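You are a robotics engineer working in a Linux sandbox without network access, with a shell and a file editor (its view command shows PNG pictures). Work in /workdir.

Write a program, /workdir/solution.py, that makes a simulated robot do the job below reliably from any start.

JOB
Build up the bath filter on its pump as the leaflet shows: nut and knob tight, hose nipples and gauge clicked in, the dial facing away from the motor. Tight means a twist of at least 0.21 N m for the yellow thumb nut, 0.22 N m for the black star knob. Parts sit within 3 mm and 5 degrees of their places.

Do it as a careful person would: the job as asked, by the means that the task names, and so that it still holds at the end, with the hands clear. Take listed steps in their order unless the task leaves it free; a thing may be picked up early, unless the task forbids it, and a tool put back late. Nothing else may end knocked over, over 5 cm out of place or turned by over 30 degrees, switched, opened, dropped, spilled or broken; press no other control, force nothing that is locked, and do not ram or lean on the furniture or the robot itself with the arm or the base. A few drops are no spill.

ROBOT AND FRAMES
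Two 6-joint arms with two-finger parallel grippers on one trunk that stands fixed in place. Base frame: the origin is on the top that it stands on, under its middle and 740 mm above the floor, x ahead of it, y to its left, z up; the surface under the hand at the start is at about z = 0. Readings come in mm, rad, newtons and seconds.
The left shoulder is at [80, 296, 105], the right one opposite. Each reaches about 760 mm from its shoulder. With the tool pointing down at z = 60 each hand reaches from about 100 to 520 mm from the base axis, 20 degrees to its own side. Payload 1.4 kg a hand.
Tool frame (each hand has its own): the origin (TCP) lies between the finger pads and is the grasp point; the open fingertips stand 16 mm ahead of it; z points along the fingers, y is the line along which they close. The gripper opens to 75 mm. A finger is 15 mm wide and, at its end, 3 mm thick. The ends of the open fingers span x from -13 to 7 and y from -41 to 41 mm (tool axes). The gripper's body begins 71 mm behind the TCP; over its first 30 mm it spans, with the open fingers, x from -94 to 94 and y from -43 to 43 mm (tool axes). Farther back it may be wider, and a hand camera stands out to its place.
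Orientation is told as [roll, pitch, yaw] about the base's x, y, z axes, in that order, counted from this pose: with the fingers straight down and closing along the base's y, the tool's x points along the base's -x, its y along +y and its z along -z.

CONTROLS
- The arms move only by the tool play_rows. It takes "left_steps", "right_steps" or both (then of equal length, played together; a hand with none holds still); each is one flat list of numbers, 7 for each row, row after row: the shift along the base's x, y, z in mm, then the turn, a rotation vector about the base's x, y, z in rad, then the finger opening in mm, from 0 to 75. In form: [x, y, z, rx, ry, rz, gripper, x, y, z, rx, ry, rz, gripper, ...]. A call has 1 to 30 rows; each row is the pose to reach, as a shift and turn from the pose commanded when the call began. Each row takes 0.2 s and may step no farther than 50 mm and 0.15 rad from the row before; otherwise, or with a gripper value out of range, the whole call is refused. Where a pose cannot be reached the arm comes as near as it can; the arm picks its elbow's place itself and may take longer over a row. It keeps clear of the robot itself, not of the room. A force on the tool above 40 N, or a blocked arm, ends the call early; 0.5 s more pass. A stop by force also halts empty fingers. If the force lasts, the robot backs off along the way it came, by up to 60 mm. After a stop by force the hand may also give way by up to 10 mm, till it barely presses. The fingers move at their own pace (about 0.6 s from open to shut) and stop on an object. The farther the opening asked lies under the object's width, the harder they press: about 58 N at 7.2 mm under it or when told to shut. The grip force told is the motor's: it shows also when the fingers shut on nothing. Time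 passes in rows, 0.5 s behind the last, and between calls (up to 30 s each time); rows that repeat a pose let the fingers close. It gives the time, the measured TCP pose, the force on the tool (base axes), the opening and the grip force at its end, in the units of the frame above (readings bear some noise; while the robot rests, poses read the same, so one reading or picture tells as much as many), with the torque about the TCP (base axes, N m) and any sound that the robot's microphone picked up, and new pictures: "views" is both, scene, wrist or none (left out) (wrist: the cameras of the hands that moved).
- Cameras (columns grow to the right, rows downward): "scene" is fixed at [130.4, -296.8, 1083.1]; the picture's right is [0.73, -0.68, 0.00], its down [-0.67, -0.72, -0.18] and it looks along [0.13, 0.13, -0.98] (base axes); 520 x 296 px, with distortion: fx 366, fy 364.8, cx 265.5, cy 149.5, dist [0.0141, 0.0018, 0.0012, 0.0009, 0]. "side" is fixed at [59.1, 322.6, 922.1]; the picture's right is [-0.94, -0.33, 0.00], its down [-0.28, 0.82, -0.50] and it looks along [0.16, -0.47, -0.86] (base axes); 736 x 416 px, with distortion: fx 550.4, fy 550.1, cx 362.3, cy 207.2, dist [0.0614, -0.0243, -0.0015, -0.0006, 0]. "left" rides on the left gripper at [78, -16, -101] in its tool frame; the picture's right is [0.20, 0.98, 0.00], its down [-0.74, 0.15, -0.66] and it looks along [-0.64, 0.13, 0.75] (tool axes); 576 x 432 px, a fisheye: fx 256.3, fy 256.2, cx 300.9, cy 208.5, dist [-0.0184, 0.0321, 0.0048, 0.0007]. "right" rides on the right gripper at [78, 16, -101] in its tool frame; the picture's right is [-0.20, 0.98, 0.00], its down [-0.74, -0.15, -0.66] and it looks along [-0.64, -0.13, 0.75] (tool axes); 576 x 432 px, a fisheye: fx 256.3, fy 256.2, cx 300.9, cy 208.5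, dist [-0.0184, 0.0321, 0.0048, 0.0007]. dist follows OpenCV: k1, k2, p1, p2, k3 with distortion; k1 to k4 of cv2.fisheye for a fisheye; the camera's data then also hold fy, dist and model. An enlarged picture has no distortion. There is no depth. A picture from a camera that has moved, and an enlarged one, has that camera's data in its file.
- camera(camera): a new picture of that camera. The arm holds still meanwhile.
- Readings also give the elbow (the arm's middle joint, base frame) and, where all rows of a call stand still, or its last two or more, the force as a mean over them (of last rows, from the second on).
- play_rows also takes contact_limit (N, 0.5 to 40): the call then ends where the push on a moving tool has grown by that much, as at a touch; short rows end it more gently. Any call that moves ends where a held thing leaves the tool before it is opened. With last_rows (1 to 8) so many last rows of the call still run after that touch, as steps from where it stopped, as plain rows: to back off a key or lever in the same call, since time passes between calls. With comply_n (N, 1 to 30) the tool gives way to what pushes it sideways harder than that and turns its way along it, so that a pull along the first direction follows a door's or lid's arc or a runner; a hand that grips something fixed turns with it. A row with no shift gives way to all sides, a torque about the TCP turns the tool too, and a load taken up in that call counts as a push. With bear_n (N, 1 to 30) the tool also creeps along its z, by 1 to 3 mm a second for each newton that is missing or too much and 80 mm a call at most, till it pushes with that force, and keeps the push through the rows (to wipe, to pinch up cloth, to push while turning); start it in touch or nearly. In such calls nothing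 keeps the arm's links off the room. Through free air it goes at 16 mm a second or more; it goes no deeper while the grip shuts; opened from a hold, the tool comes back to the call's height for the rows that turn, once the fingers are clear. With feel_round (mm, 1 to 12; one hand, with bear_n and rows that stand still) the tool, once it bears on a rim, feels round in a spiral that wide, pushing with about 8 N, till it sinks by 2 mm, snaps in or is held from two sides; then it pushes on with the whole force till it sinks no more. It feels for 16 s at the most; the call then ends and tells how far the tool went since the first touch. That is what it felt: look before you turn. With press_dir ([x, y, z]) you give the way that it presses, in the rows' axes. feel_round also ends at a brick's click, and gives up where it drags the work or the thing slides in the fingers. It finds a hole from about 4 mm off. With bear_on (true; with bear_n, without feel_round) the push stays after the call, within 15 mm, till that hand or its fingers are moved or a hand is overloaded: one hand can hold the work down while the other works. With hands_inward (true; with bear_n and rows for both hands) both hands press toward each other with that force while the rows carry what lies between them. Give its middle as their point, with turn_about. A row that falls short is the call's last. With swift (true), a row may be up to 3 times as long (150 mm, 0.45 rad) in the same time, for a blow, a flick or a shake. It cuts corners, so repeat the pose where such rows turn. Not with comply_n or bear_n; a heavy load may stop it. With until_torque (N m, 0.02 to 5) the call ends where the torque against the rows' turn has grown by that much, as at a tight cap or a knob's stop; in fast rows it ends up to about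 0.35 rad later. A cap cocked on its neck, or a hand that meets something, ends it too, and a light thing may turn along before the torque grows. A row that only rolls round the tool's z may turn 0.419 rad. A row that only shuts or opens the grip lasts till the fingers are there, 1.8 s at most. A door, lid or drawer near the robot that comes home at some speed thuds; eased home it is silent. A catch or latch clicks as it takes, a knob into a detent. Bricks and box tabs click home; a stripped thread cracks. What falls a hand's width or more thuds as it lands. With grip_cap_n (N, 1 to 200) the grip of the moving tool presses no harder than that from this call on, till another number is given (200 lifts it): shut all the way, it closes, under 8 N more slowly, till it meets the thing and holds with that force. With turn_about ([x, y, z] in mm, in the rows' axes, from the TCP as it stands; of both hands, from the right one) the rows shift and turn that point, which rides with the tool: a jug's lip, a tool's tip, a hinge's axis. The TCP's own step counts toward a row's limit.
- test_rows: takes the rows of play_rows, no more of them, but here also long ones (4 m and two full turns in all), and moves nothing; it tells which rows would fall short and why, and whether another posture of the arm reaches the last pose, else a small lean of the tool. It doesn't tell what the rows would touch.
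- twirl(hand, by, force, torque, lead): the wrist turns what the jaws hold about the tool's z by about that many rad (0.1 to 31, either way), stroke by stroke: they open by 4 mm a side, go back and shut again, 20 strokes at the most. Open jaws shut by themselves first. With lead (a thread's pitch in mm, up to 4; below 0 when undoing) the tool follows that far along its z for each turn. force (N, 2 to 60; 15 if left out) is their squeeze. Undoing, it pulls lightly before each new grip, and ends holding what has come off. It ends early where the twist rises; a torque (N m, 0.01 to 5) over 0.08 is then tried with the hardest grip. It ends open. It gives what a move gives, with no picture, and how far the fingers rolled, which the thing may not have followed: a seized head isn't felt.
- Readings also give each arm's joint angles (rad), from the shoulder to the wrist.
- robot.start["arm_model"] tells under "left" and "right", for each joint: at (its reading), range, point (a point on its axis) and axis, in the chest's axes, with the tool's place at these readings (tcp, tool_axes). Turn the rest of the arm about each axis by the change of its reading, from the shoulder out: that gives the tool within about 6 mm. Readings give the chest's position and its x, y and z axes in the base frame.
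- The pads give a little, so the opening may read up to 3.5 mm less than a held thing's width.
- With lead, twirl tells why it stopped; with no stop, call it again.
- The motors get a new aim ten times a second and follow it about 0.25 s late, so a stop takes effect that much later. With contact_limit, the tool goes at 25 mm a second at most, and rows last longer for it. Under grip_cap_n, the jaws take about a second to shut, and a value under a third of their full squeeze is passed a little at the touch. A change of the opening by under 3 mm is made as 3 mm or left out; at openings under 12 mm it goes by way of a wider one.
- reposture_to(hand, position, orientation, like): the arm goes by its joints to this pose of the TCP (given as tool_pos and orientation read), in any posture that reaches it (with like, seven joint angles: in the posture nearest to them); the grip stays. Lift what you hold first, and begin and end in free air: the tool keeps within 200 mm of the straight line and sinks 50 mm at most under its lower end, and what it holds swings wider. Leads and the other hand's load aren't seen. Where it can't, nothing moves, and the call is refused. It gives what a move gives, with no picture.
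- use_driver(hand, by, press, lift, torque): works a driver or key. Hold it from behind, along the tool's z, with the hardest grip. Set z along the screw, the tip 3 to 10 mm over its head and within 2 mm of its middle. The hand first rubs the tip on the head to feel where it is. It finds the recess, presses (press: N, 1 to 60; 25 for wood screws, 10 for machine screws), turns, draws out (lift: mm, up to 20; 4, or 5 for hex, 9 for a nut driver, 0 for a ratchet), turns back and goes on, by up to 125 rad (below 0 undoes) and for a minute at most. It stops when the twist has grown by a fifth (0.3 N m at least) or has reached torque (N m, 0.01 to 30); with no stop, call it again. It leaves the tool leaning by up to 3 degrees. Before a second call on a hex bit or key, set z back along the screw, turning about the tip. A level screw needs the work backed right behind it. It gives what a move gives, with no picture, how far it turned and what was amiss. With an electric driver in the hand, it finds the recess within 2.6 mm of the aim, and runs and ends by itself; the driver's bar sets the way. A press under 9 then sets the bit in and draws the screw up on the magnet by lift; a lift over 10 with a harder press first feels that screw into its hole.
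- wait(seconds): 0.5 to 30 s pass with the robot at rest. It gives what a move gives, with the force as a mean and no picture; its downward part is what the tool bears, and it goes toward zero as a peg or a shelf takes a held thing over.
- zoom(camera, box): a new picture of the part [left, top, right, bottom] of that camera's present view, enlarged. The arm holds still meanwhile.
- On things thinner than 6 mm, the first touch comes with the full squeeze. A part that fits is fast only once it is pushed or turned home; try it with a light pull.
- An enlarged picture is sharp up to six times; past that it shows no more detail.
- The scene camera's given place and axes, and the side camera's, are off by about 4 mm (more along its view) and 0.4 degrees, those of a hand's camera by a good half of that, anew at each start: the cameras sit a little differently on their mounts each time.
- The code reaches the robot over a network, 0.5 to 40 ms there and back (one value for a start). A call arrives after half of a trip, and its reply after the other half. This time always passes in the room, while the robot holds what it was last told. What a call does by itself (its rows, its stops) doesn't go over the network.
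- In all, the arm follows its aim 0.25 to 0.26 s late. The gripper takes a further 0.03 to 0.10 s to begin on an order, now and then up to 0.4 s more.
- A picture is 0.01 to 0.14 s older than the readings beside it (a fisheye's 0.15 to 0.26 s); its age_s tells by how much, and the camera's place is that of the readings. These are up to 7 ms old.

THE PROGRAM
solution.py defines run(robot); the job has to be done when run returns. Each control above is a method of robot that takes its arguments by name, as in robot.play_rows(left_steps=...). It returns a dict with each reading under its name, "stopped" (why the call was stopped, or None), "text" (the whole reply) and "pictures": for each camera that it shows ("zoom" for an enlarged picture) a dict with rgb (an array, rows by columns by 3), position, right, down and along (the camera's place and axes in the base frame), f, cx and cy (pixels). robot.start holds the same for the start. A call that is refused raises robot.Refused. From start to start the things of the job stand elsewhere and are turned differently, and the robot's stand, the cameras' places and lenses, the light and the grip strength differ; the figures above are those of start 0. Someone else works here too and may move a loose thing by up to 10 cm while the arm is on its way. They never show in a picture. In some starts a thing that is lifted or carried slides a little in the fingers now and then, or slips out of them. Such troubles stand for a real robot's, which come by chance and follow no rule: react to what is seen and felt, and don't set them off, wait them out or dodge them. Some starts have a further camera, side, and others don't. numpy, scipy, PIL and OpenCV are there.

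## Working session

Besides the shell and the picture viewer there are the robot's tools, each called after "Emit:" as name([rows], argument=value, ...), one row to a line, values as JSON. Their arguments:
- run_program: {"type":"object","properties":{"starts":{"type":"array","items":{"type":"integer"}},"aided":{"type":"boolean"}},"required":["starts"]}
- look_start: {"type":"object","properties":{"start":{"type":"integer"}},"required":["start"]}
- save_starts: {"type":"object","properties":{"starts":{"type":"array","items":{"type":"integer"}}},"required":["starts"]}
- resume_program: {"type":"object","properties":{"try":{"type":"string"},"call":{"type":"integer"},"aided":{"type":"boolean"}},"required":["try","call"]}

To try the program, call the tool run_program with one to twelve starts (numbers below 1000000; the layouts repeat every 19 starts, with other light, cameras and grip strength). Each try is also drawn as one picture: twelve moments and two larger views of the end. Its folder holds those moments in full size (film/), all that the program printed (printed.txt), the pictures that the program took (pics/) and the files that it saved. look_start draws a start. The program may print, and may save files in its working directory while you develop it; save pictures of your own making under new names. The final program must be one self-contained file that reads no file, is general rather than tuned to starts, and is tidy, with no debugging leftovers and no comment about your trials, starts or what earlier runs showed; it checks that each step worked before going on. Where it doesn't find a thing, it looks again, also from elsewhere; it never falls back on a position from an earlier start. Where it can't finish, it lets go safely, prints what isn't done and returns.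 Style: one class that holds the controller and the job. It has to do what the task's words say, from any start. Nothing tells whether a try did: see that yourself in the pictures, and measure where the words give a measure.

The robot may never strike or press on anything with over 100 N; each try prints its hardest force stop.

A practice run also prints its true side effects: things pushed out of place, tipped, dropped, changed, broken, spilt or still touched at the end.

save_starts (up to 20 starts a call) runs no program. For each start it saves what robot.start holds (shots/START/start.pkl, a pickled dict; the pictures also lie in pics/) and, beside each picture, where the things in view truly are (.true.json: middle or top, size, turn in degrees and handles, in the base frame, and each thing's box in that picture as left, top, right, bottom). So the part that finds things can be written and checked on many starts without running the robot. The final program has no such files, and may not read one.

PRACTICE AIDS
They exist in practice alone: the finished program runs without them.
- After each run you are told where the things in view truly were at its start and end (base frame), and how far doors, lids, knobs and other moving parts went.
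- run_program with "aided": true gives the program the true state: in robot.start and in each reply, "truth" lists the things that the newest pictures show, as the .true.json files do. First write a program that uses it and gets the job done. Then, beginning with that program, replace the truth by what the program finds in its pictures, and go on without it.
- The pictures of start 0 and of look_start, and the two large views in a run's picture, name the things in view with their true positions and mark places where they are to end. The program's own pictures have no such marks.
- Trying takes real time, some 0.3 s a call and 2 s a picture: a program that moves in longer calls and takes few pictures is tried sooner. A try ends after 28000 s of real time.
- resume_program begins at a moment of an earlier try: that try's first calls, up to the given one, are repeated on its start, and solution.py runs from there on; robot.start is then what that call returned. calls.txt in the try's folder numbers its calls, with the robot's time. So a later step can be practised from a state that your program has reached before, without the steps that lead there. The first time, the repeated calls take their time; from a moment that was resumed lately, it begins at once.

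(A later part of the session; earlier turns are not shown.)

Emit:
run_program(starts=[76,79,80,84,86,87,88,89,91,92,94,140])

```text
start 76: the program ran to its end; ended at 1282 s after 819 calls; force stops 0; side effects: none; picture: runs/033_start76/film.png
truly, at the start (base frame, mm): blue filter grid middle [235.0, 155.0, 4.0], turned -136.0 degrees; white filter disc middle [275.0, 73.0, 4.0], turned 167.0 degrees; blue filter grid middle [213.0, -229.0, 4.0], turned -59.0 degrees; black carbon disc middle [104.0, -37.0, 4.0], turned -87.0 degrees; blue filter grid middle [120.0, -129.0, 4.0], turned 117.0 degrees; steel press plate middle [119.0, 62.0, 4.0], turned 55.0 degrees; clear filter sleeve middle [332.0, -204.0, 40.0], turned 79.0 degrees; grey filter lid middle [698.0, -182.0, 7.0], turned -46.0 degrees; yellow thumb nut middle [362.0, -64.0, 7.0], turned -63.0 degrees; black star knob middle [421.0, -169.0, 15.0], turned 26.0 degrees; red hose nipple middle [460.0, -231.0, 9.0], turned 123.0 degrees; blue hose nipple middle [378.0, -275.0, 9.0], turned -44.0 degrees; pressure gauge middle [402.0, -340.0, 10.0], turned 56.0 degrees; fittings holder middle [518.0, -337.0, 12.0], turned -45.0 degrees; filter leaflet middle [526.0, 59.0, 133.0], turned -49.0 degrees; green lens middle [665.0, -414.0, 23.0], turned -45.0 degrees
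truly, at the end (base frame, mm): blue filter grid middle [271.0, -83.0, 60.0], turned -162.0 degrees; white filter disc middle [271.0, -83.0, 68.0], turned 159.0 degrees; blue filter grid middle [271.0, -83.0, 92.0], turned 3.0 degrees; black carbon disc middle [271.0, -84.0, 84.0], turned 157.0 degrees; blue filter grid middle [271.0, -82.0, 76.0], turned 154.0 degrees; steel press plate middle [271.0, -83.0, 100.0], turned 137.0 degrees; clear filter sleeve middle [271.0, -83.0, 90.0], turned 152.0 degrees; grey filter lid middle [271.0, -83.0, 131.0], turned 24.0 degrees; yellow thumb nut middle [271.0, -83.0, 111.0], turned -80.0 degrees; black star knob middle [271.0, -83.0, 152.0], turned 27.0 degrees; red hose nipple middle [243.0, -25.0, 62.0], turned 61.0 degrees; blue hose nipple middle [214.0, -55.0, 62.0], turned 68.0 degrees; pressure gauge middle [315.0, -127.0, 68.0], turned -45.0 degrees; fittings holder middle [518.0, -337.0, 12.0], turned -45.0 degrees; filter leaflet middle [526.0, 59.0, 133.0], turned -49.0 degrees
Trying the lid again: the lid is not where it was

start 79: the program ran to its end; ended at 1160 s after 765 calls; force stops 0; side effects: none; picture: runs/033_start79/film.png
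truly, at the start (base frame, mm): blue filter grid middle [149.0, 512.0, 4.0], turned 116.0 degrees; white filter disc middle [219.0, 598.0, 4.0], turned -10.0 degrees; blue filter grid middle [309.0, 415.0, 4.0], turned -38.0 degrees; black carbon disc middle [211.0, 304.0, 4.0], turned 105.0 degrees; blue filter grid middle [396.0, 356.0, 4.0], turned -14.0 degrees; steel press plate middle [125.0, 418.0, 4.0], turned -35.0 degrees; clear filter sleeve middle [209.0, 189.0, 40.0], turned 115.0 degrees; grey filter lid middle [373.0, 3.0, 7.0], turned 121.0 degrees; yellow thumb nut middle [366.0, 268.0, 7.0], turned -26.0 degrees; black star knob middle [246.0, 38.0, 15.0], turned -92.0 degrees; red hose nipple middle [364.0, 133.0, 9.0], turned -48.0 degrees; blue hose nipple middle [186.0, 58.0, 9.0], turned 135.0 degrees; pressure gauge middle [91.0, 135.0, 10.0], turned -93.0 degrees; green lens middle [328.0, -313.0, 23.0], turned -90.0 degrees; green lens middle [328.0, -397.0, 23.0], turned -90.0 degrees; filter leaflet middle [559.0, 220.0, 133.0], turned -91.0 degrees
truly, at the end (base frame, mm): blue filter grid middle [283.0, 200.0, 92.0], turned 15.0 degrees; white filter disc middle [284.0, 200.0, 68.0], turned -96.0 degrees; blue filter grid middle [283.0, 200.0, 60.0], turned -96.0 degrees; black carbon disc middle [283.0, 200.0, 84.0], turned 138.0 degrees; blue filter grid middle [283.0, 200.0, 76.0], turned -35.0 degrees; clear filter sleeve middle [283.0, 200.0, 90.0], turned 85.0 degrees; grey filter lid middle [283.0, 199.0, 131.0], turned 150.0 degrees; yellow thumb nut middle [283.0, 200.0, 111.0], turned -107.0 degrees; black star knob middle [283.0, 200.0, 152.0], turned -90.0 degrees; red hose nipple middle [304.0, 260.0, 62.0], turned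 112.0 degrees; blue hose nipple middle [262.0, 260.0, 62.0], turned 139.0 degrees; pressure gauge middle [283.0, 138.0, 68.0], turned -90.0 degrees; spectacle frame middle [247.0, -355.0, 24.0], turned -90.0 degrees; green lens middle [328.0, -313.0, 23.0], turned -90.0 degrees; lens board middle [283.0, -355.0, 11.0], turned -90.0 degrees; green lens middle [328.0, -397.0, 23.0], turned -90.0 degrees
Trying the thumb nut again: the nut is not where it was

start 80: the program ran to its end; ended at 1241 s after 757 calls; force stops 0; side effects: none; picture: runs/033_start80/film.png
truly, at the start (base frame, mm): blue filter grid middle [67.0, 73.0, 4.0], turned 169.0 degrees; white filter disc middle [184.0, -60.0, 4.0], turned -63.0 degrees; blue filter grid middle [127.0, 152.0, 4.0], turned -123.0 degrees; black carbon disc middle [189.0, 68.0, 4.0], turned 135.0 degrees; blue filter grid middle [303.0, -122.0, 4.0], turned 48.0 degrees; steel press plate middle [377.0, 69.0, 4.0], turned -2.0 degrees; clear filter sleeve middle [309.0, -303.0, 40.0], turned -148.0 degrees; grey filter lid middle [155.0, -194.0, 7.0], turned -67.0 degrees; yellow thumb nut middle [289.0, -414.0, 7.0], turned -117.0 degrees; black star knob middle [88.0, -90.0, 15.0], turned -36.0 degrees; red hose nipple middle [0.0, -504.0, 9.0], turned 178.0 degrees; blue hose nipple middle [173.0, -288.0, 9.0], turned 174.0 degrees; pressure gauge middle [354.0, -548.0, 10.0], turned 0.0 degrees; filter leaflet middle [515.0, -256.0, 133.0], turned -91.0 degrees; fittings holder middle [228.0, -555.0, 12.0], turned -90.0 degrees; green lens middle [278.0, -713.0, 23.0], turned -90.0 degrees
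truly, at the end (base frame, mm): blue filter grid middle [233.0, -200.0, 92.0], turned -164.0 degrees; white filter disc middle [233.0, -201.0, 68.0], turned -141.0 degrees; blue filter grid middle [233.0, -200.0, 60.0], turned 142.0 degrees; black carbon disc middle [233.0, -200.0, 84.0], turned 64.0 degrees; blue filter grid middle [233.0, -200.0, 76.0], turned 55.0 degrees; steel press plate middle [232.0, -201.0, 100.0], turned -53.0 degrees; clear filter sleeve middle [233.0, -200.0, 90.0], turned -140.0 degrees; grey filter lid middle [232.0, -200.0, 131.0], turned -60.0 degrees; yellow thumb nut middle [233.0, -200.0, 111.0], turned -148.0 degrees; black star knob middle [233.0, -200.0, 152.0], turned -173.0 degrees; red hose nipple middle [254.0, -140.0, 62.0], turned 55.0 degrees; blue hose nipple middle [212.0, -140.0, 62.0], turned -175.0 degrees; pressure gauge middle [233.0, -262.0, 68.0], turned -90.0 degrees; filter leaflet middle [515.0, -256.0, 133.0], turned -91.0 degrees; fittings holder middle [228.0, -555.0, 12.0], turned -90.0 degrees
Trying the carbon disc again: the disc is not where it was

start 84: the program ran to its end; ended at 1093 s after 697 calls; force stops 0; side effects: none; picture: runs/033_start84/film.png
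truly, at the start (base frame, mm): blue filter grid middle [177.0, 359.0, 4.0], turned 140.0 degrees; white filter disc middle [283.0, 537.0, 4.0], turned 78.0 degrees; blue filter grid middle [229.0, 280.0, 4.0], turned -8.0 degrees; black carbon disc middle [250.0, 80.0, 4.0], turned -111.0 degrees; blue filter grid middle [301.0, 440.0, 4.0], turned -125.0 degrees; steel press plate middle [299.0, 354.0, 4.0], turned -37.0 degrees; clear filter sleeve middle [407.0, 67.0, 40.0], turned -98.0 degrees; grey filter lid middle [318.0, -85.0, 7.0], turned -68.0 degrees; yellow thumb nut middle [245.0, 170.0, 7.0], turned 65.0 degrees; black star knob middle [147.0, -89.0, 15.0], turned -14.0 degrees; red hose nipple middle [401.0, -275.0, 9.0], turned 63.0 degrees; blue hose nipple middle [169.0, 20.0, 9.0], turned -109.0 degrees; pressure gauge middle [211.0, -271.0, 10.0], turned 79.0 degrees; green lens middle [378.0, -363.0, 23.0], turned -90.0 degrees; fittings holder middle [328.0, -205.0, 12.0], turned -90.0 degrees; lens board middle [333.0, -405.0, 11.0], turned -90.0 degrees
truly, at the end (base frame, mm): blue filter grid middle [332.0, 150.0, 92.0], turned 30.0 degrees; white filter disc middle [332.0, 150.0, 68.0], turned -9.0 degrees; blue filter grid middle [333.0, 150.0, 76.0], turned -67.0 degrees; black carbon disc middle [332.0, 150.0, 84.0], turned -138.0 degrees; blue filter grid middle [334.0, 150.0, 60.0], turned 177.0 degrees; steel press plate middle [332.0, 150.0, 100.0], turned -97.0 degrees; clear filter sleeve middle [333.0, 150.0, 90.0], turned -117.0 degrees; grey filter lid middle [333.0, 150.0, 131.0], turned -28.0 degrees; yellow thumb nut middle [333.0, 150.0, 111.0], turned 31.0 degrees; black star knob middle [333.0, 150.0, 152.0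], turned 10.0 degrees; red hose nipple middle [354.0, 210.0, 62.0], turned 84.0 degrees; blue hose nipple middle [312.0, 210.0, 62.0], turned 97.0 degrees; pressure gauge middle [333.0, 88.0, 68.0], turned -90.0 degrees; spectacle frame middle [297.0, -405.0, 24.0], turned -90.0 degrees; fittings holder middle [328.0, -205.0, 12.0], turned -90.0 degrees; green lens middle [378.0, -363.0, 23.0], turned -90.0 degrees

start 86: the program ran to its end; ended at 1112 s after 682 calls; force stops 0; side effects: none; picture: runs/033_start86/film.png
truly, at the start (base frame, mm): blue filter grid middle [149.0, 257.0, 4.0], turned 127.0 degrees; white filter disc middle [158.0, 365.0, 4.0], turned -43.0 degrees; blue filter grid middle [125.0, 145.0, 4.0], turned -77.0 degrees; black carbon disc middle [461.0, 224.0, 4.0], turned 16.0 degrees; blue filter grid middle [406.0, 460.0, 4.0], turned 78.0 degrees; steel press plate middle [425.0, 365.0, 4.0], turned -56.0 degrees; clear filter sleeve middle [445.0, -6.0, 40.0], turned 23.0 degrees; grey filter lid middle [102.0, 53.0, 7.0], turned 96.0 degrees; yellow thumb nut middle [315.0, 307.0, 7.0], turned 99.0 degrees; black star knob middle [173.0, -189.0, 15.0], turned 137.0 degrees; red hose nipple middle [256.0, 59.0, 9.0], turned 49.0 degrees; blue hose nipple middle [275.0, 129.0, 9.0], turned -108.0 degrees; pressure gauge middle [416.0, 95.0, 10.0], turned 105.0 degrees; green lens middle [378.0, -363.0, 23.0], turned -90.0 degrees; fittings holder middle [328.0, -205.0, 12.0], turned -90.0 degrees; lens board middle [333.0, -405.0, 11.0], turned -90.0 degrees
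truly, at the end (base frame, mm): blue filter grid middle [333.0, 150.0, 92.0], turned 11.0 degrees; white filter disc middle [333.0, 150.0, 68.0], turned -99.0 degrees; blue filter grid middle [332.0, 150.0, 76.0], turned -68.0 degrees; black carbon disc middle [333.0, 151.0, 84.0], turned 45.0 degrees; blue filter grid middle [333.0, 149.0, 60.0], turned 4.0 degrees; steel press plate middle [333.0, 149.0, 100.0], turned -86.0 degrees; clear filter sleeve middle [333.0, 150.0, 90.0], turned 34.0 degrees; grey filter lid middle [333.0, 151.0, 131.0], turned -134.0 degrees; yellow thumb nut middle [333.0, 150.0, 111.0], turned 12.0 degrees; black star knob middle [333.0, 150.0, 152.0], turned 162.0 degrees; red hose nipple middle [354.0, 210.0, 62.0], turned 101.0 degrees; blue hose nipple middle [312.0, 210.0, 62.0], turned 85.0 degrees; pressure gauge middle [333.0, 88.0, 68.0], turned -90.0 degrees; spectacle frame middle [297.0, -405.0, 24.0], turned -90.0 degrees; fittings holder middle [328.0, -205.0, 12.0], turned -90.0 degrees; lens board middle [333.0, -405.0, 11.0], turned -90.0 degrees

start 87: the program ran to its end; ended at 1284 s after 808 calls; force stops 0; side effects: none; picture: runs/033_start87/film.png
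truly, at the start (base frame, mm): blue filter grid middle [228.0, 17.0, 4.0], turned 136.0 degrees; white filter disc middle [50.0, 98.0, 4.0], turned 112.0 degrees; blue filter grid middle [147.0, -133.0, 4.0], turned -163.0 degrees; black carbon disc middle [361.0, 108.0, 4.0], turned 137.0 degrees; blue filter grid middle [223.0, 107.0, 4.0], turned -160.0 degrees; steel press plate middle [325.0, -11.0, 4.0], turned -67.0 degrees; clear filter sleeve middle [374.0, -386.0, 40.0], turned -19.0 degrees; grey filter lid middle [198.0, -347.0, 7.0], turned 61.0 degrees; yellow thumb nut middle [180.0, -63.0, 7.0], turned 163.0 degrees; black star knob middle [195.0, -429.0, 15.0], turned 127.0 degrees; red hose nipple middle [374.0, -277.0, 9.0], turned -22.0 degrees; blue hose nipple middle [307.0, -451.0, 9.0], turned 168.0 degrees; pressure gauge middle [477.0, -414.0, 10.0], turned -132.0 degrees; filter leaflet middle [545.0, -111.0, 133.0], turned -99.0 degrees; fittings holder middle [278.0, -555.0, 12.0], turned -90.0 degrees; green lens middle [328.0, -713.0, 23.0], turned -90.0 degrees
truly, at the end (base frame, mm): blue filter grid middle [283.0, -200.0, 76.0], turned 92.0 degrees; white filter disc middle [283.0, -200.0, 68.0], turned 30.0 degrees; blue filter grid middle [284.0, -200.0, 92.0], turned -177.0 degrees; black carbon disc middle [283.0, -201.0, 84.0], turned 99.0 degrees; blue filter grid middle [283.0, -200.0, 60.0], turned 141.0 degrees; steel press plate middle [283.0, -201.0, 100.0], turned -107.0 degrees; clear filter sleeve middle [283.0, -200.0, 90.0], turned 21.0 degrees; grey filter lid middle [283.0, -200.0, 131.0], turned 149.0 degrees; yellow thumb nut middle [283.0, -200.0, 111.0], turned 71.0 degrees; black star knob middle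 [283.0, -200.0, 152.0], turned -158.0 degrees; red hose nipple middle [304.0, -140.0, 62.0], turned 127.0 degrees; blue hose nipple middle [262.0, -140.0, 62.0], turned 145.0 degrees; pressure gauge middle [283.0, -262.0, 68.0], turned -90.0 degrees; fittings holder middle [278.0, -555.0, 12.0], turned -90.0 degrees; filter leaflet middle [545.0, -111.0, 133.0], turned -99.0 degrees

start 88: the program ran to its end; ended at 1135 s after 692 calls; force stops 0; side effects: none; picture: runs/033_start88/film.png
truly, at the start (base frame, mm): blue filter grid middle [317.0, 189.0, 4.0], turned 49.0 degrees; white filter disc middle [234.0, 88.0, 4.0], turned 102.0 degrees; blue filter grid middle [91.0, -128.0, 4.0], turned 2.0 degrees; black carbon disc middle [365.0, 1.0, 4.0], turned 90.0 degrees; blue filter grid middle [193.0, -38.0, 4.0], turned 47.0 degrees; steel press plate middle [189.0, -165.0, 4.0], turned -141.0 degrees; clear filter sleeve middle [422.0, -277.0, 40.0], turned 170.0 degrees; grey filter lid middle [340.0, -349.0, 7.0], turned 2.0 degrees; yellow thumb nut middle [100.0, -484.0, 7.0], turned 107.0 degrees; black star knob middle [162.0, -394.0, 15.0], turned -65.0 degrees; red hose nipple middle [416.0, -401.0, 9.0], turned 67.0 degrees; blue hose nipple middle [214.0, -252.0, 9.0], turned 175.0 degrees; pressure gauge middle [527.0, -516.0, 10.0], turned -72.0 degrees; filter leaflet middle [575.0, -175.0, 133.0], turned -88.0 degrees; fittings holder middle [278.0, -555.0, 12.0], turned -90.0 degrees; green lens middle [328.0, -713.0, 23.0], turned -90.0 degrees
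truly, at the end (base frame, mm): blue filter grid middle [283.0, -200.0, 60.0], turned 1.0 degrees; white filter disc middle [284.0, -200.0, 68.0], turned 48.0 degrees; blue filter grid middle [283.0, -200.0, 92.0], turned -21.0 degrees; black carbon disc middle [283.0, -200.0, 84.0], turned 60.0 degrees; blue filter grid middle [283.0, -200.0, 76.0], turned 39.0 degrees; steel press plate middle [282.0, -200.0, 100.0], turned -139.0 degrees; clear filter sleeve middle [283.0, -200.0, 90.0], turned -171.0 degrees; grey filter lid middle [284.0, -200.0, 131.0], turned 12.0 degrees; yellow thumb nut middle [283.0, -200.0, 111.0], turned -176.0 degrees; black star knob middle [283.0, -200.0, 152.0], turned -109.0 degrees; red hose nipple middle [304.0, -140.0, 62.0], turned 39.0 degrees; blue hose nipple middle [262.0, -140.0, 62.0], turned 34.0 degrees; pressure gauge middle [283.0, -262.0, 68.0], turned -89.0 degrees; fittings holder middle [278.0, -555.0, 12.0], turned -90.0 degrees; filter leaflet middle [575.0, -175.0, 133.0], turned -88.0 degrees

start 89: the program ran to its end; ended at 1164 s after 747 calls; force stops 0; side effects: none; picture: runs/033_start89/film.png
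truly, at the start (base frame, mm): blue filter grid middle [422.0, 94.0, 4.0], turned -157.0 degrees; white filter disc middle [470.0, 247.0, 4.0], turned -121.0 degrees; blue filter grid middle [305.0, 272.0, 4.0], turned 148.0 degrees; black carbon disc middle [340.0, 608.0, 4.0], turned -4.0 degrees; blue filter grid middle [228.0, 255.0, 4.0], turned 157.0 degrees; steel press plate middle [247.0, 395.0, 4.0], turned 46.0 degrees; clear filter sleeve middle [258.0, 145.0, 40.0], turned 103.0 degrees; grey filter lid middle [423.0, -124.0, 7.0], turned 178.0 degrees; yellow thumb nut middle [148.0, -246.0, 7.0], turned 17.0 degrees; black star knob middle [186.0, 43.0, 15.0], turned 163.0 degrees; red hose nipple middle [83.0, -92.0, 9.0], turned -144.0 degrees; blue hose nipple middle [293.0, 22.0, 9.0], turned 163.0 degrees; pressure gauge middle [429.0, 33.0, 10.0], turned -80.0 degrees; green lens middle [378.0, -363.0, 23.0], turned -90.0 degrees; fittings holder middle [328.0, -205.0, 12.0], turned -90.0 degrees; lens board middle [333.0, -405.0, 11.0], turned -90.0 degrees
truly, at the end (base frame, mm): blue filter grid middle [333.0, 150.0, 92.0], turned 175.0 degrees; white filter disc middle [333.0, 150.0, 68.0], turned -129.0 degrees; blue filter grid middle [334.0, 150.0, 76.0], turned 180.0 degrees; black carbon disc middle [333.0, 150.0, 84.0], turned -72.0 degrees; blue filter grid middle [332.0, 150.0, 60.0], turned 113.0 degrees; steel press plate middle [333.0, 149.0, 100.0], turned -21.0 degrees; clear filter sleeve middle [333.0, 150.0, 90.0], turned 94.0 degrees; grey filter lid middle [333.0, 150.0, 131.0], turned -143.0 degrees; yellow thumb nut middle [333.0, 150.0, 111.0], turned 69.0 degrees; black star knob middle [333.0, 150.0, 152.0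], turned 172.0 degrees; red hose nipple middle [354.0, 210.0, 62.0], turned 102.0 degrees; blue hose nipple middle [312.0, 210.0, 62.0], turned 84.0 degrees; pressure gauge middle [333.0, 88.0, 68.0], turned -91.0 degrees; spectacle frame middle [297.0, -405.0, 24.0], turned -90.0 degrees; fittings holder middle [328.0, -205.0, 12.0], turned -90.0 degrees; green lens middle [378.0, -363.0, 23.0], turned -90.0 degrees

start 91: the program ran to its end; ended at 1386 s after 981 calls; force stops 0; side effects: none; picture: runs/033_start91/film.png
truly, at the start (base frame, mm): blue filter grid middle [193.0, 526.0, 4.0], turned -75.0 degrees; white filter disc middle [452.0, 313.0, 4.0], turned 159.0 degrees; blue filter grid middle [293.0, 352.0, 4.0], turned -47.0 degrees; black carbon disc middle [214.0, 357.0, 4.0], turned -21.0 degrees; blue filter grid middle [366.0, 371.0, 4.0], turned -82.0 degrees; steel press plate middle [501.0, 572.0, 4.0], turned 178.0 degrees; clear filter sleeve middle [255.0, 177.0, 40.0], turned 92.0 degrees; grey filter lid middle [325.0, -123.0, 7.0], turned -50.0 degrees; yellow thumb nut middle [297.0, -37.0, 7.0], turned 66.0 degrees; black star knob middle [259.0, 100.0, 15.0], turned 62.0 degrees; red hose nipple middle [424.0, -268.0, 9.0], turned -95.0 degrees; blue hose nipple middle [390.0, 73.0, 9.0], turned -6.0 degrees; pressure gauge middle [134.0, 121.0, 10.0], turned 84.0 degrees; green lens middle [378.0, -363.0, 23.0], turned -90.0 degrees; fittings holder middle [328.0, -205.0, 12.0], turned -90.0 degrees; lens board middle [333.0, -405.0, 11.0], turned -90.0 degrees
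truly, at the end (base frame, mm): blue filter grid middle [332.0, 150.0, 76.0], turned -163.0 degrees; white filter disc middle [333.0, 151.0, 68.0], turned 131.0 degrees; blue filter grid middle [333.0, 150.0, 92.0], turned -96.0 degrees; black carbon disc middle [333.0, 149.0, 84.0], turned -109.0 degrees; blue filter grid middle [333.0, 151.0, 60.0], turned -122.0 degrees; steel press plate middle [333.0, 150.0, 100.0], turned 114.0 degrees; clear filter sleeve middle [333.0, 150.0, 90.0], turned 80.0 degrees; grey filter lid middle [333.0, 150.0, 131.0], turned -2.0 degrees; yellow thumb nut middle [333.0, 150.0, 111.0], turned 26.0 degrees; black star knob middle [333.0, 150.0, 152.0], turned -8.0 degrees; red hose nipple middle [354.0, 210.0, 62.0], turned 65.0 degrees; blue hose nipple middle [312.0, 210.0, 62.0], turned 83.0 degrees; pressure gauge middle [333.0, 88.0, 68.0], turned -91.0 degrees; spectacle frame middle [297.0, -405.0, 24.0], turned -90.0 degrees; fittings holder middle [328.0, -205.0, 12.0], turned -90.0 degrees; green lens middle [378.0, -363.0, 23.0], turned -90.0 degrees
Trying the red nipple again: the nipple is not where it was

start 92: the program ran to its end; ended at 1363 s after 852 calls; force stops 1, the hardest at 55 N; side effects: none; picture: runs/033_start92/film.png
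truly, at the start (base frame, mm): blue filter grid middle [215.0, 567.0, 4.0], turned 163.0 degrees; white filter disc middle [355.0, 393.0, 4.0], turned -85.0 degrees; blue filter grid middle [323.0, 470.0, 4.0], turned -26.0 degrees; black carbon disc middle [218.0, 278.0, 4.0], turned -144.0 degrees; blue filter grid middle [348.0, 223.0, 4.0], turned 118.0 degrees; steel press plate middle [-33.0, 350.0, 4.0], turned -148.0 degrees; clear filter sleeve middle [105.0, 161.0, 40.0], turned 81.0 degrees; grey filter lid middle [252.0, -85.0, 7.0], turned -58.0 degrees; yellow thumb nut middle [22.0, 166.0, 7.0], turned 103.0 degrees; black star knob middle [78.0, -41.0, 15.0], turned -14.0 degrees; red hose nipple middle [146.0, 49.0, 9.0], turned -88.0 degrees; blue hose nipple middle [322.0, 26.0, 9.0], turned -17.0 degrees; pressure gauge middle [359.0, -157.0, 10.0], turned -109.0 degrees; filter leaflet middle [513.0, 187.0, 133.0], turned -88.0 degrees; green lens middle [278.0, -363.0, 23.0], turned -90.0 degrees; green lens middle [278.0, -447.0, 23.0], turned -90.0 degrees
truly, at the end (base frame, mm): blue filter grid middle [233.0, 151.0, 60.0], turned 80.0 degrees; white filter disc middle [233.0, 149.0, 68.0], turned -129.0 degrees; blue filter grid middle [233.0, 149.0, 76.0], turned -79.0 degrees; black carbon disc middle [233.0, 150.0, 84.0], turned -156.0 degrees; blue filter grid middle [233.0, 151.0, 92.0], turned 158.0 degrees; steel press plate middle [233.0, 149.0, 100.0], turned -149.0 degrees; clear filter sleeve middle [233.0, 150.0, 90.0], turned -167.0 degrees; grey filter lid middle [233.0, 150.0, 131.0], turned -27.0 degrees; yellow thumb nut middle [233.0, 150.0, 111.0], turned -97.0 degrees; black star knob middle [233.0, 150.0,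 152.0], turned -110.0 degrees; red hose nipple middle [254.0, 210.0, 62.0], turned 106.0 degrees; blue hose nipple middle [212.0, 210.0, 62.0], turned 85.0 degrees; pressure gauge middle [233.0, 88.0, 68.0], turned -90.0 degrees; green lens middle [278.0, -363.0, 23.0], turned -90.0 degrees; spectacle frame middle [197.0, -405.0, 24.0], turned -90.0 degrees; fittings holder middle [228.0, -205.0, 12.0], turned -90.0 degrees
Trying the steel plate again: the left arm was held up: stopped in row 18 (left hand): the held thing left the tool; the commanded pose is now the measured one
Trying the thumb nut again: the left arm was held up: stopped in row 23 (left hand): the force on the tool passed its limit at 55 N (the readings are from after the stop); the commanded pose is now the measured one
Trying the thumb nut again: there is no clear way for the left arm
Trying the sleeve again: the sleeve is not where it was

start 94: the program ran to its end; ended at 1166 s after 723 calls; force stops 0; side effects: none; picture: runs/033_start94/film.png
truly, at the start (base frame, mm): blue filter grid middle [317.0, 501.0, 4.0], turned -136.0 degrees; white filter disc middle [228.0, 454.0, 4.0], turned 30.0 degrees; blue filter grid middle [398.0, 255.0, 4.0], turned 52.0 degrees; black carbon disc middle [272.0, 356.0, 4.0], turned 167.0 degrees; blue filter grid middle [71.0, 524.0, 4.0], turned 105.0 degrees; steel press plate middle [262.0, 654.0, 4.0], turned -105.0 degrees; clear filter sleeve middle [136.0, 98.0, 40.0], turned -15.0 degrees; grey filter lid middle [505.0, -117.0, 7.0], turned 129.0 degrees; yellow thumb nut middle [126.0, 186.0, 7.0], turned 177.0 degrees; black star knob middle [78.0, -137.0, 15.0], turned -179.0 degrees; red hose nipple middle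 [125.0, -202.0, 9.0], turned -86.0 degrees; blue hose nipple middle [25.0, 89.0, 9.0], turned -162.0 degrees; pressure gauge middle [274.0, 52.0, 10.0], turned 22.0 degrees; green lens middle [328.0, -313.0, 23.0], turned -90.0 degrees; green lens middle [328.0, -397.0, 23.0], turned -90.0 degrees; lens board middle [283.0, -355.0, 11.0], turned -90.0 degrees
truly, at the end (base frame, mm): blue filter grid middle [283.0, 200.0, 60.0], turned 159.0 degrees; white filter disc middle [282.0, 200.0, 68.0], turned -52.0 degrees; blue filter grid middle [283.0, 200.0, 92.0], turned 123.0 degrees; black carbon disc middle [283.0, 200.0, 84.0], turned 163.0 degrees; blue filter grid middle [282.0, 200.0, 76.0], turned 35.0 degrees; steel press plate middle [283.0, 200.0, 100.0], turned 173.0 degrees; clear filter sleeve middle [283.0, 200.0, 90.0], turned 13.0 degrees; grey filter lid middle [283.0, 200.0, 131.0], turned 180.0 degrees; yellow thumb nut middle [283.0, 200.0, 111.0], turned 106.0 degrees; black star knob middle [283.0, 200.0, 152.0], turned -78.0 degrees; red hose nipple middle [304.0, 260.0, 62.0], turned 112.0 degrees; blue hose nipple middle [262.0, 260.0, 62.0], turned 102.0 degrees; pressure gauge middle [283.0, 138.0, 68.0], turned -90.0 degrees; spectacle frame middle [247.0, -355.0, 24.0], turned -90.0 degrees; green lens middle [328.0, -313.0, 23.0], turned -90.0 degrees; lens board middle [283.0, -355.0, 11.0], turned -90.0 degrees

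start 140: the program ran to its end; ended at 1400 s after 794 calls; force stops 0; side effects: none; picture: runs/033_start140/film.png
truly, at the start (base frame, mm): blue filter grid middle [207.0, -108.0, 4.0], turned -51.0 degrees; white filter disc middle [-101.0, 144.0, 4.0], turned -6.0 degrees; blue filter grid middle [261.0, 143.0, 4.0], turned 122.0 degrees; black carbon disc middle [133.0, 138.0, 4.0], turned -75.0 degrees; blue filter grid middle [117.0, -78.0, 4.0], turned 72.0 degrees; steel press plate middle [27.0, 105.0, 4.0], turned -58.0 degrees; clear filter sleeve middle [383.0, -50.0, 40.0], turned -133.0 degrees; grey filter lid middle [626.0, -117.0, 7.0], turned 152.0 degrees; yellow thumb nut middle [223.0, -30.0, 7.0], turned 99.0 degrees; black star knob middle [395.0, 127.0, 15.0], turned 12.0 degrees; red hose nipple middle [474.0, 151.0, 9.0], turned 46.0 degrees; blue hose nipple middle [558.0, 117.0, 9.0], turned -145.0 degrees; pressure gauge middle [768.0, 232.0, 10.0], turned -152.0 degrees; filter leaflet middle [423.0, 339.0, 133.0], turned -4.0 degrees; fittings holder middle [705.0, 28.0, 12.0], turned 0.0 degrees
truly, at the end (base frame, mm): blue filter grid middle [350.0, 32.0, 60.0], turned -24.0 degrees; white filter disc middle [349.0, 32.0, 68.0], turned 81.0 degrees; blue filter grid middle [351.0, 33.0, 76.0], turned 90.0 degrees; black carbon disc middle [349.0, 33.0, 84.0], turned -126.0 degrees; blue filter grid middle [350.0, 32.0, 92.0], turned 153.0 degrees; steel press plate middle [350.0, 34.0, 100.0], turned 16.0 degrees; clear filter sleeve middle [350.0, 33.0, 90.0], turned -143.0 degrees; grey filter lid middle [350.0, 33.0, 131.0], turned -169.0 degrees; yellow thumb nut middle [350.0, 33.0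, 111.0], turned 28.0 degrees; black star knob middle [350.0, 33.0, 152.0], turned -58.0 degrees; red hose nipple middle [290.0, 54.0, 62.0], turned 104.0 degrees; blue hose nipple middle [290.0, 12.0, 62.0], turned -167.0 degrees; pressure gauge middle [412.0, 33.0, 68.0], turned 0.0 degrees; filter leaflet middle [423.0, 339.0, 133.0], turned -4.0 degrees
Trying the steel plate again: there is no clear way for the left arm
Trying the red nipple again: the nipple is not where it was
```

```bash
cd /workdir; cat dev/p*.py | cmp - solution.py && echo same; wc -l solution.py; ls runs | tail -15; cat runs/033_start92/printed.txt | head -60
```

```text
same
2147 solution.py
032_start71
032_start74
032_start75
033_start140
033_start76
033_start79
033_start80
033_start84
033_start86
033_start87
033_start88
033_start89
033_start91
033_start92
033_start94
Trying the steel plate again: the left arm was held up: stopped in row 18 (left hand): the held thing left the tool; the commanded pose is now the measured one
Trying the thumb nut again: the left arm was held up: stopped in row 23 (left hand): the force on the tool passed its limit at 55 N (the readings are from after the stop); the commanded pose is now the measured one
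Trying the thumb nut again: there is no clear way for the left arm
Trying the sleeve again: the sleeve is not where it was
```

```bash
cd /workdir; ls runs/033_start92; wc -l runs/033_start92/calls.txt; grep -n -i "force\|stop" runs/033_start92/calls.txt | cut -c1-220 | head -30
```

```text
calls.txt
film
film.png
pics
printed.txt
solution.py
852 runs/033_start92/calls.txt
```

```bash
cd /workdir; head -5 runs/033_start92/calls.txt | cut -c1-300; ls runs/033_start92/pics | wc -l; ls runs/033_start92/pics | tr '\n' ' ' | cut -c1-3000
```

```text
1 0.1 s zoom
2 0.1 s zoom
3 0.1 s zoom
4 0.1 s zoom
5 0.1 s zoom
544
000_left.json 000_left.png 000_right.json 000_right.png 000_scene.json 000_scene.png 000_side.json 000_side.png 001_zoom.json 001_zoom.png 002_zoom.json 002_zoom.png 003_zoom.json 003_zoom.png 004_zoom.json 004_zoom.png 005_zoom.json 005_zoom.png 006_zoom.json 006_zoom.png 007_zoom.json 007_zoom.png 008_zoom.json 008_zoom.png 009_zoom.json 009_zoom.png 010_zoom.json 010_zoom.png 011_zoom.json 011_zoom.png 012_zoom.json 012_zoom.png 021_zoom.json 021_zoom.png 022_zoom.json 022_zoom.png 023_zoom.json 023_zoom.png 024_zoom.json 024_zoom.png 025_zoom.json 025_zoom.png 026_zoom.json 026_zoom.png 027_zoom.json 027_zoom.png 028_zoom.json 028_zoom.png 029_zoom.json 029_zoom.png 030_zoom.json 030_zoom.png 031_zoom.json 031_zoom.png 032_zoom.json 032_zoom.png 036_zoom.json 036_zoom.png 037_zoom.json 037_zoom.png 041_zoom.json 041_zoom.png 044_zoom.json 044_zoom.png 051_zoom.json 051_zoom.png 052_zoom.json 052_zoom.png 055_zoom.json 055_zoom.png 059_zoom.json 059_zoom.png 065_zoom.json 065_zoom.png 070_zoom.json 070_zoom.png 078_zoom.json 078_zoom.png 079_zoom.json 079_zoom.png 081_zoom.json 081_zoom.png 082_zoom.json 082_zoom.png 087_zoom.json 087_zoom.png 088_zoom.json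 088_zoom.png 092_zoom.json 092_zoom.png 096_zoom.json 096_zoom.png 104_zoom.json 104_zoom.png 105_zoom.json 105_zoom.png 108_zoom.json 108_zoom.png 109_zoom.json 109_zoom.png 114_zoom.json 114_zoom.png 115_zoom.json 115_zoom.png 119_zoom.json 119_zoom.png 122_zoom.json 122_zoom.png 130_zoom.json 130_zoom.png 131_zoom.json 131_zoom.png 135_zoom.json 135_zoom.png 136_zoom.json 136_zoom.png 141_zoom.json 141_zoom.png 142_zoom.json 142_zoom.png 146_zoom.json 146_zoom.png 149_zoom.json 149_zoom.png 157_zoom.json 157_zoom.png 158_zoom.json 158_zoom.png 160_zoom.json 160_zoom.png 161_zoom.json 161_zoom.png 166_zoom.json 166_zoom.png 167_zoom.json 167_zoom.png 170_zoom.json 170_zoom.png 173_zoom.json 173_zoom.png 181_zoom.json 181_zoom.png 182_zoom.json 182_zoom.png 184_zoom.json 184_zoom.png 185_zoom.json 185_zoom.png 190_zoom.json 190_zoom.png 191_zoom.json 191_zoom.png 195_zoom.json 195_zoom.png 199_zoom.json 199_zoom.png 210_zoom.json 210_zoom.png 211_zoom.json 211_zoom.png 212_zoom.json 212_zoom.png 213_zoom.json 213_zoom.png 214_zoom.json 214_zoom.png 215_zoom.json 215_zoom.png 216_zoom.json 216_zoom.png 217_zoom.json 217_zoom.png 218_zoom.json 218_zoom.png 219_zoom.json 219_zoom.png 220_zoom.json 220_zoom.png 221_zoom.json 221_zoom.png 222_zoom.json 222_zoom.png 224_zoom.json 224_zoom.png 225_zoom.json 225_zoom.png 226_zoom.json 226_zoom.png 227_zoom.json 227_zoom.png 228_zoom.json 228_zoom.png 229_zoom.json 229_zoom.png 230_zoom.json 230_zoom.png 231_zoom.json 231_zoom.png 232_zoom.json 232_zoom.png 233_zoom.json 233_zoom.png 234_zoom.json 234_zoom.png 240_zoom.json 240_zoom.png 241_zoom.json 241_zoom.png 242_zoom.json 242_zoom.png 243_zoom.json 243_zoom.png 244_zoom.json 244_zoom.png 245_zoom.json 245_zoom.png 246_zoom.json 246_zoom.png 247_zoom.json 247_zoom.png 248_zoom.json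 248_zoom.png
```

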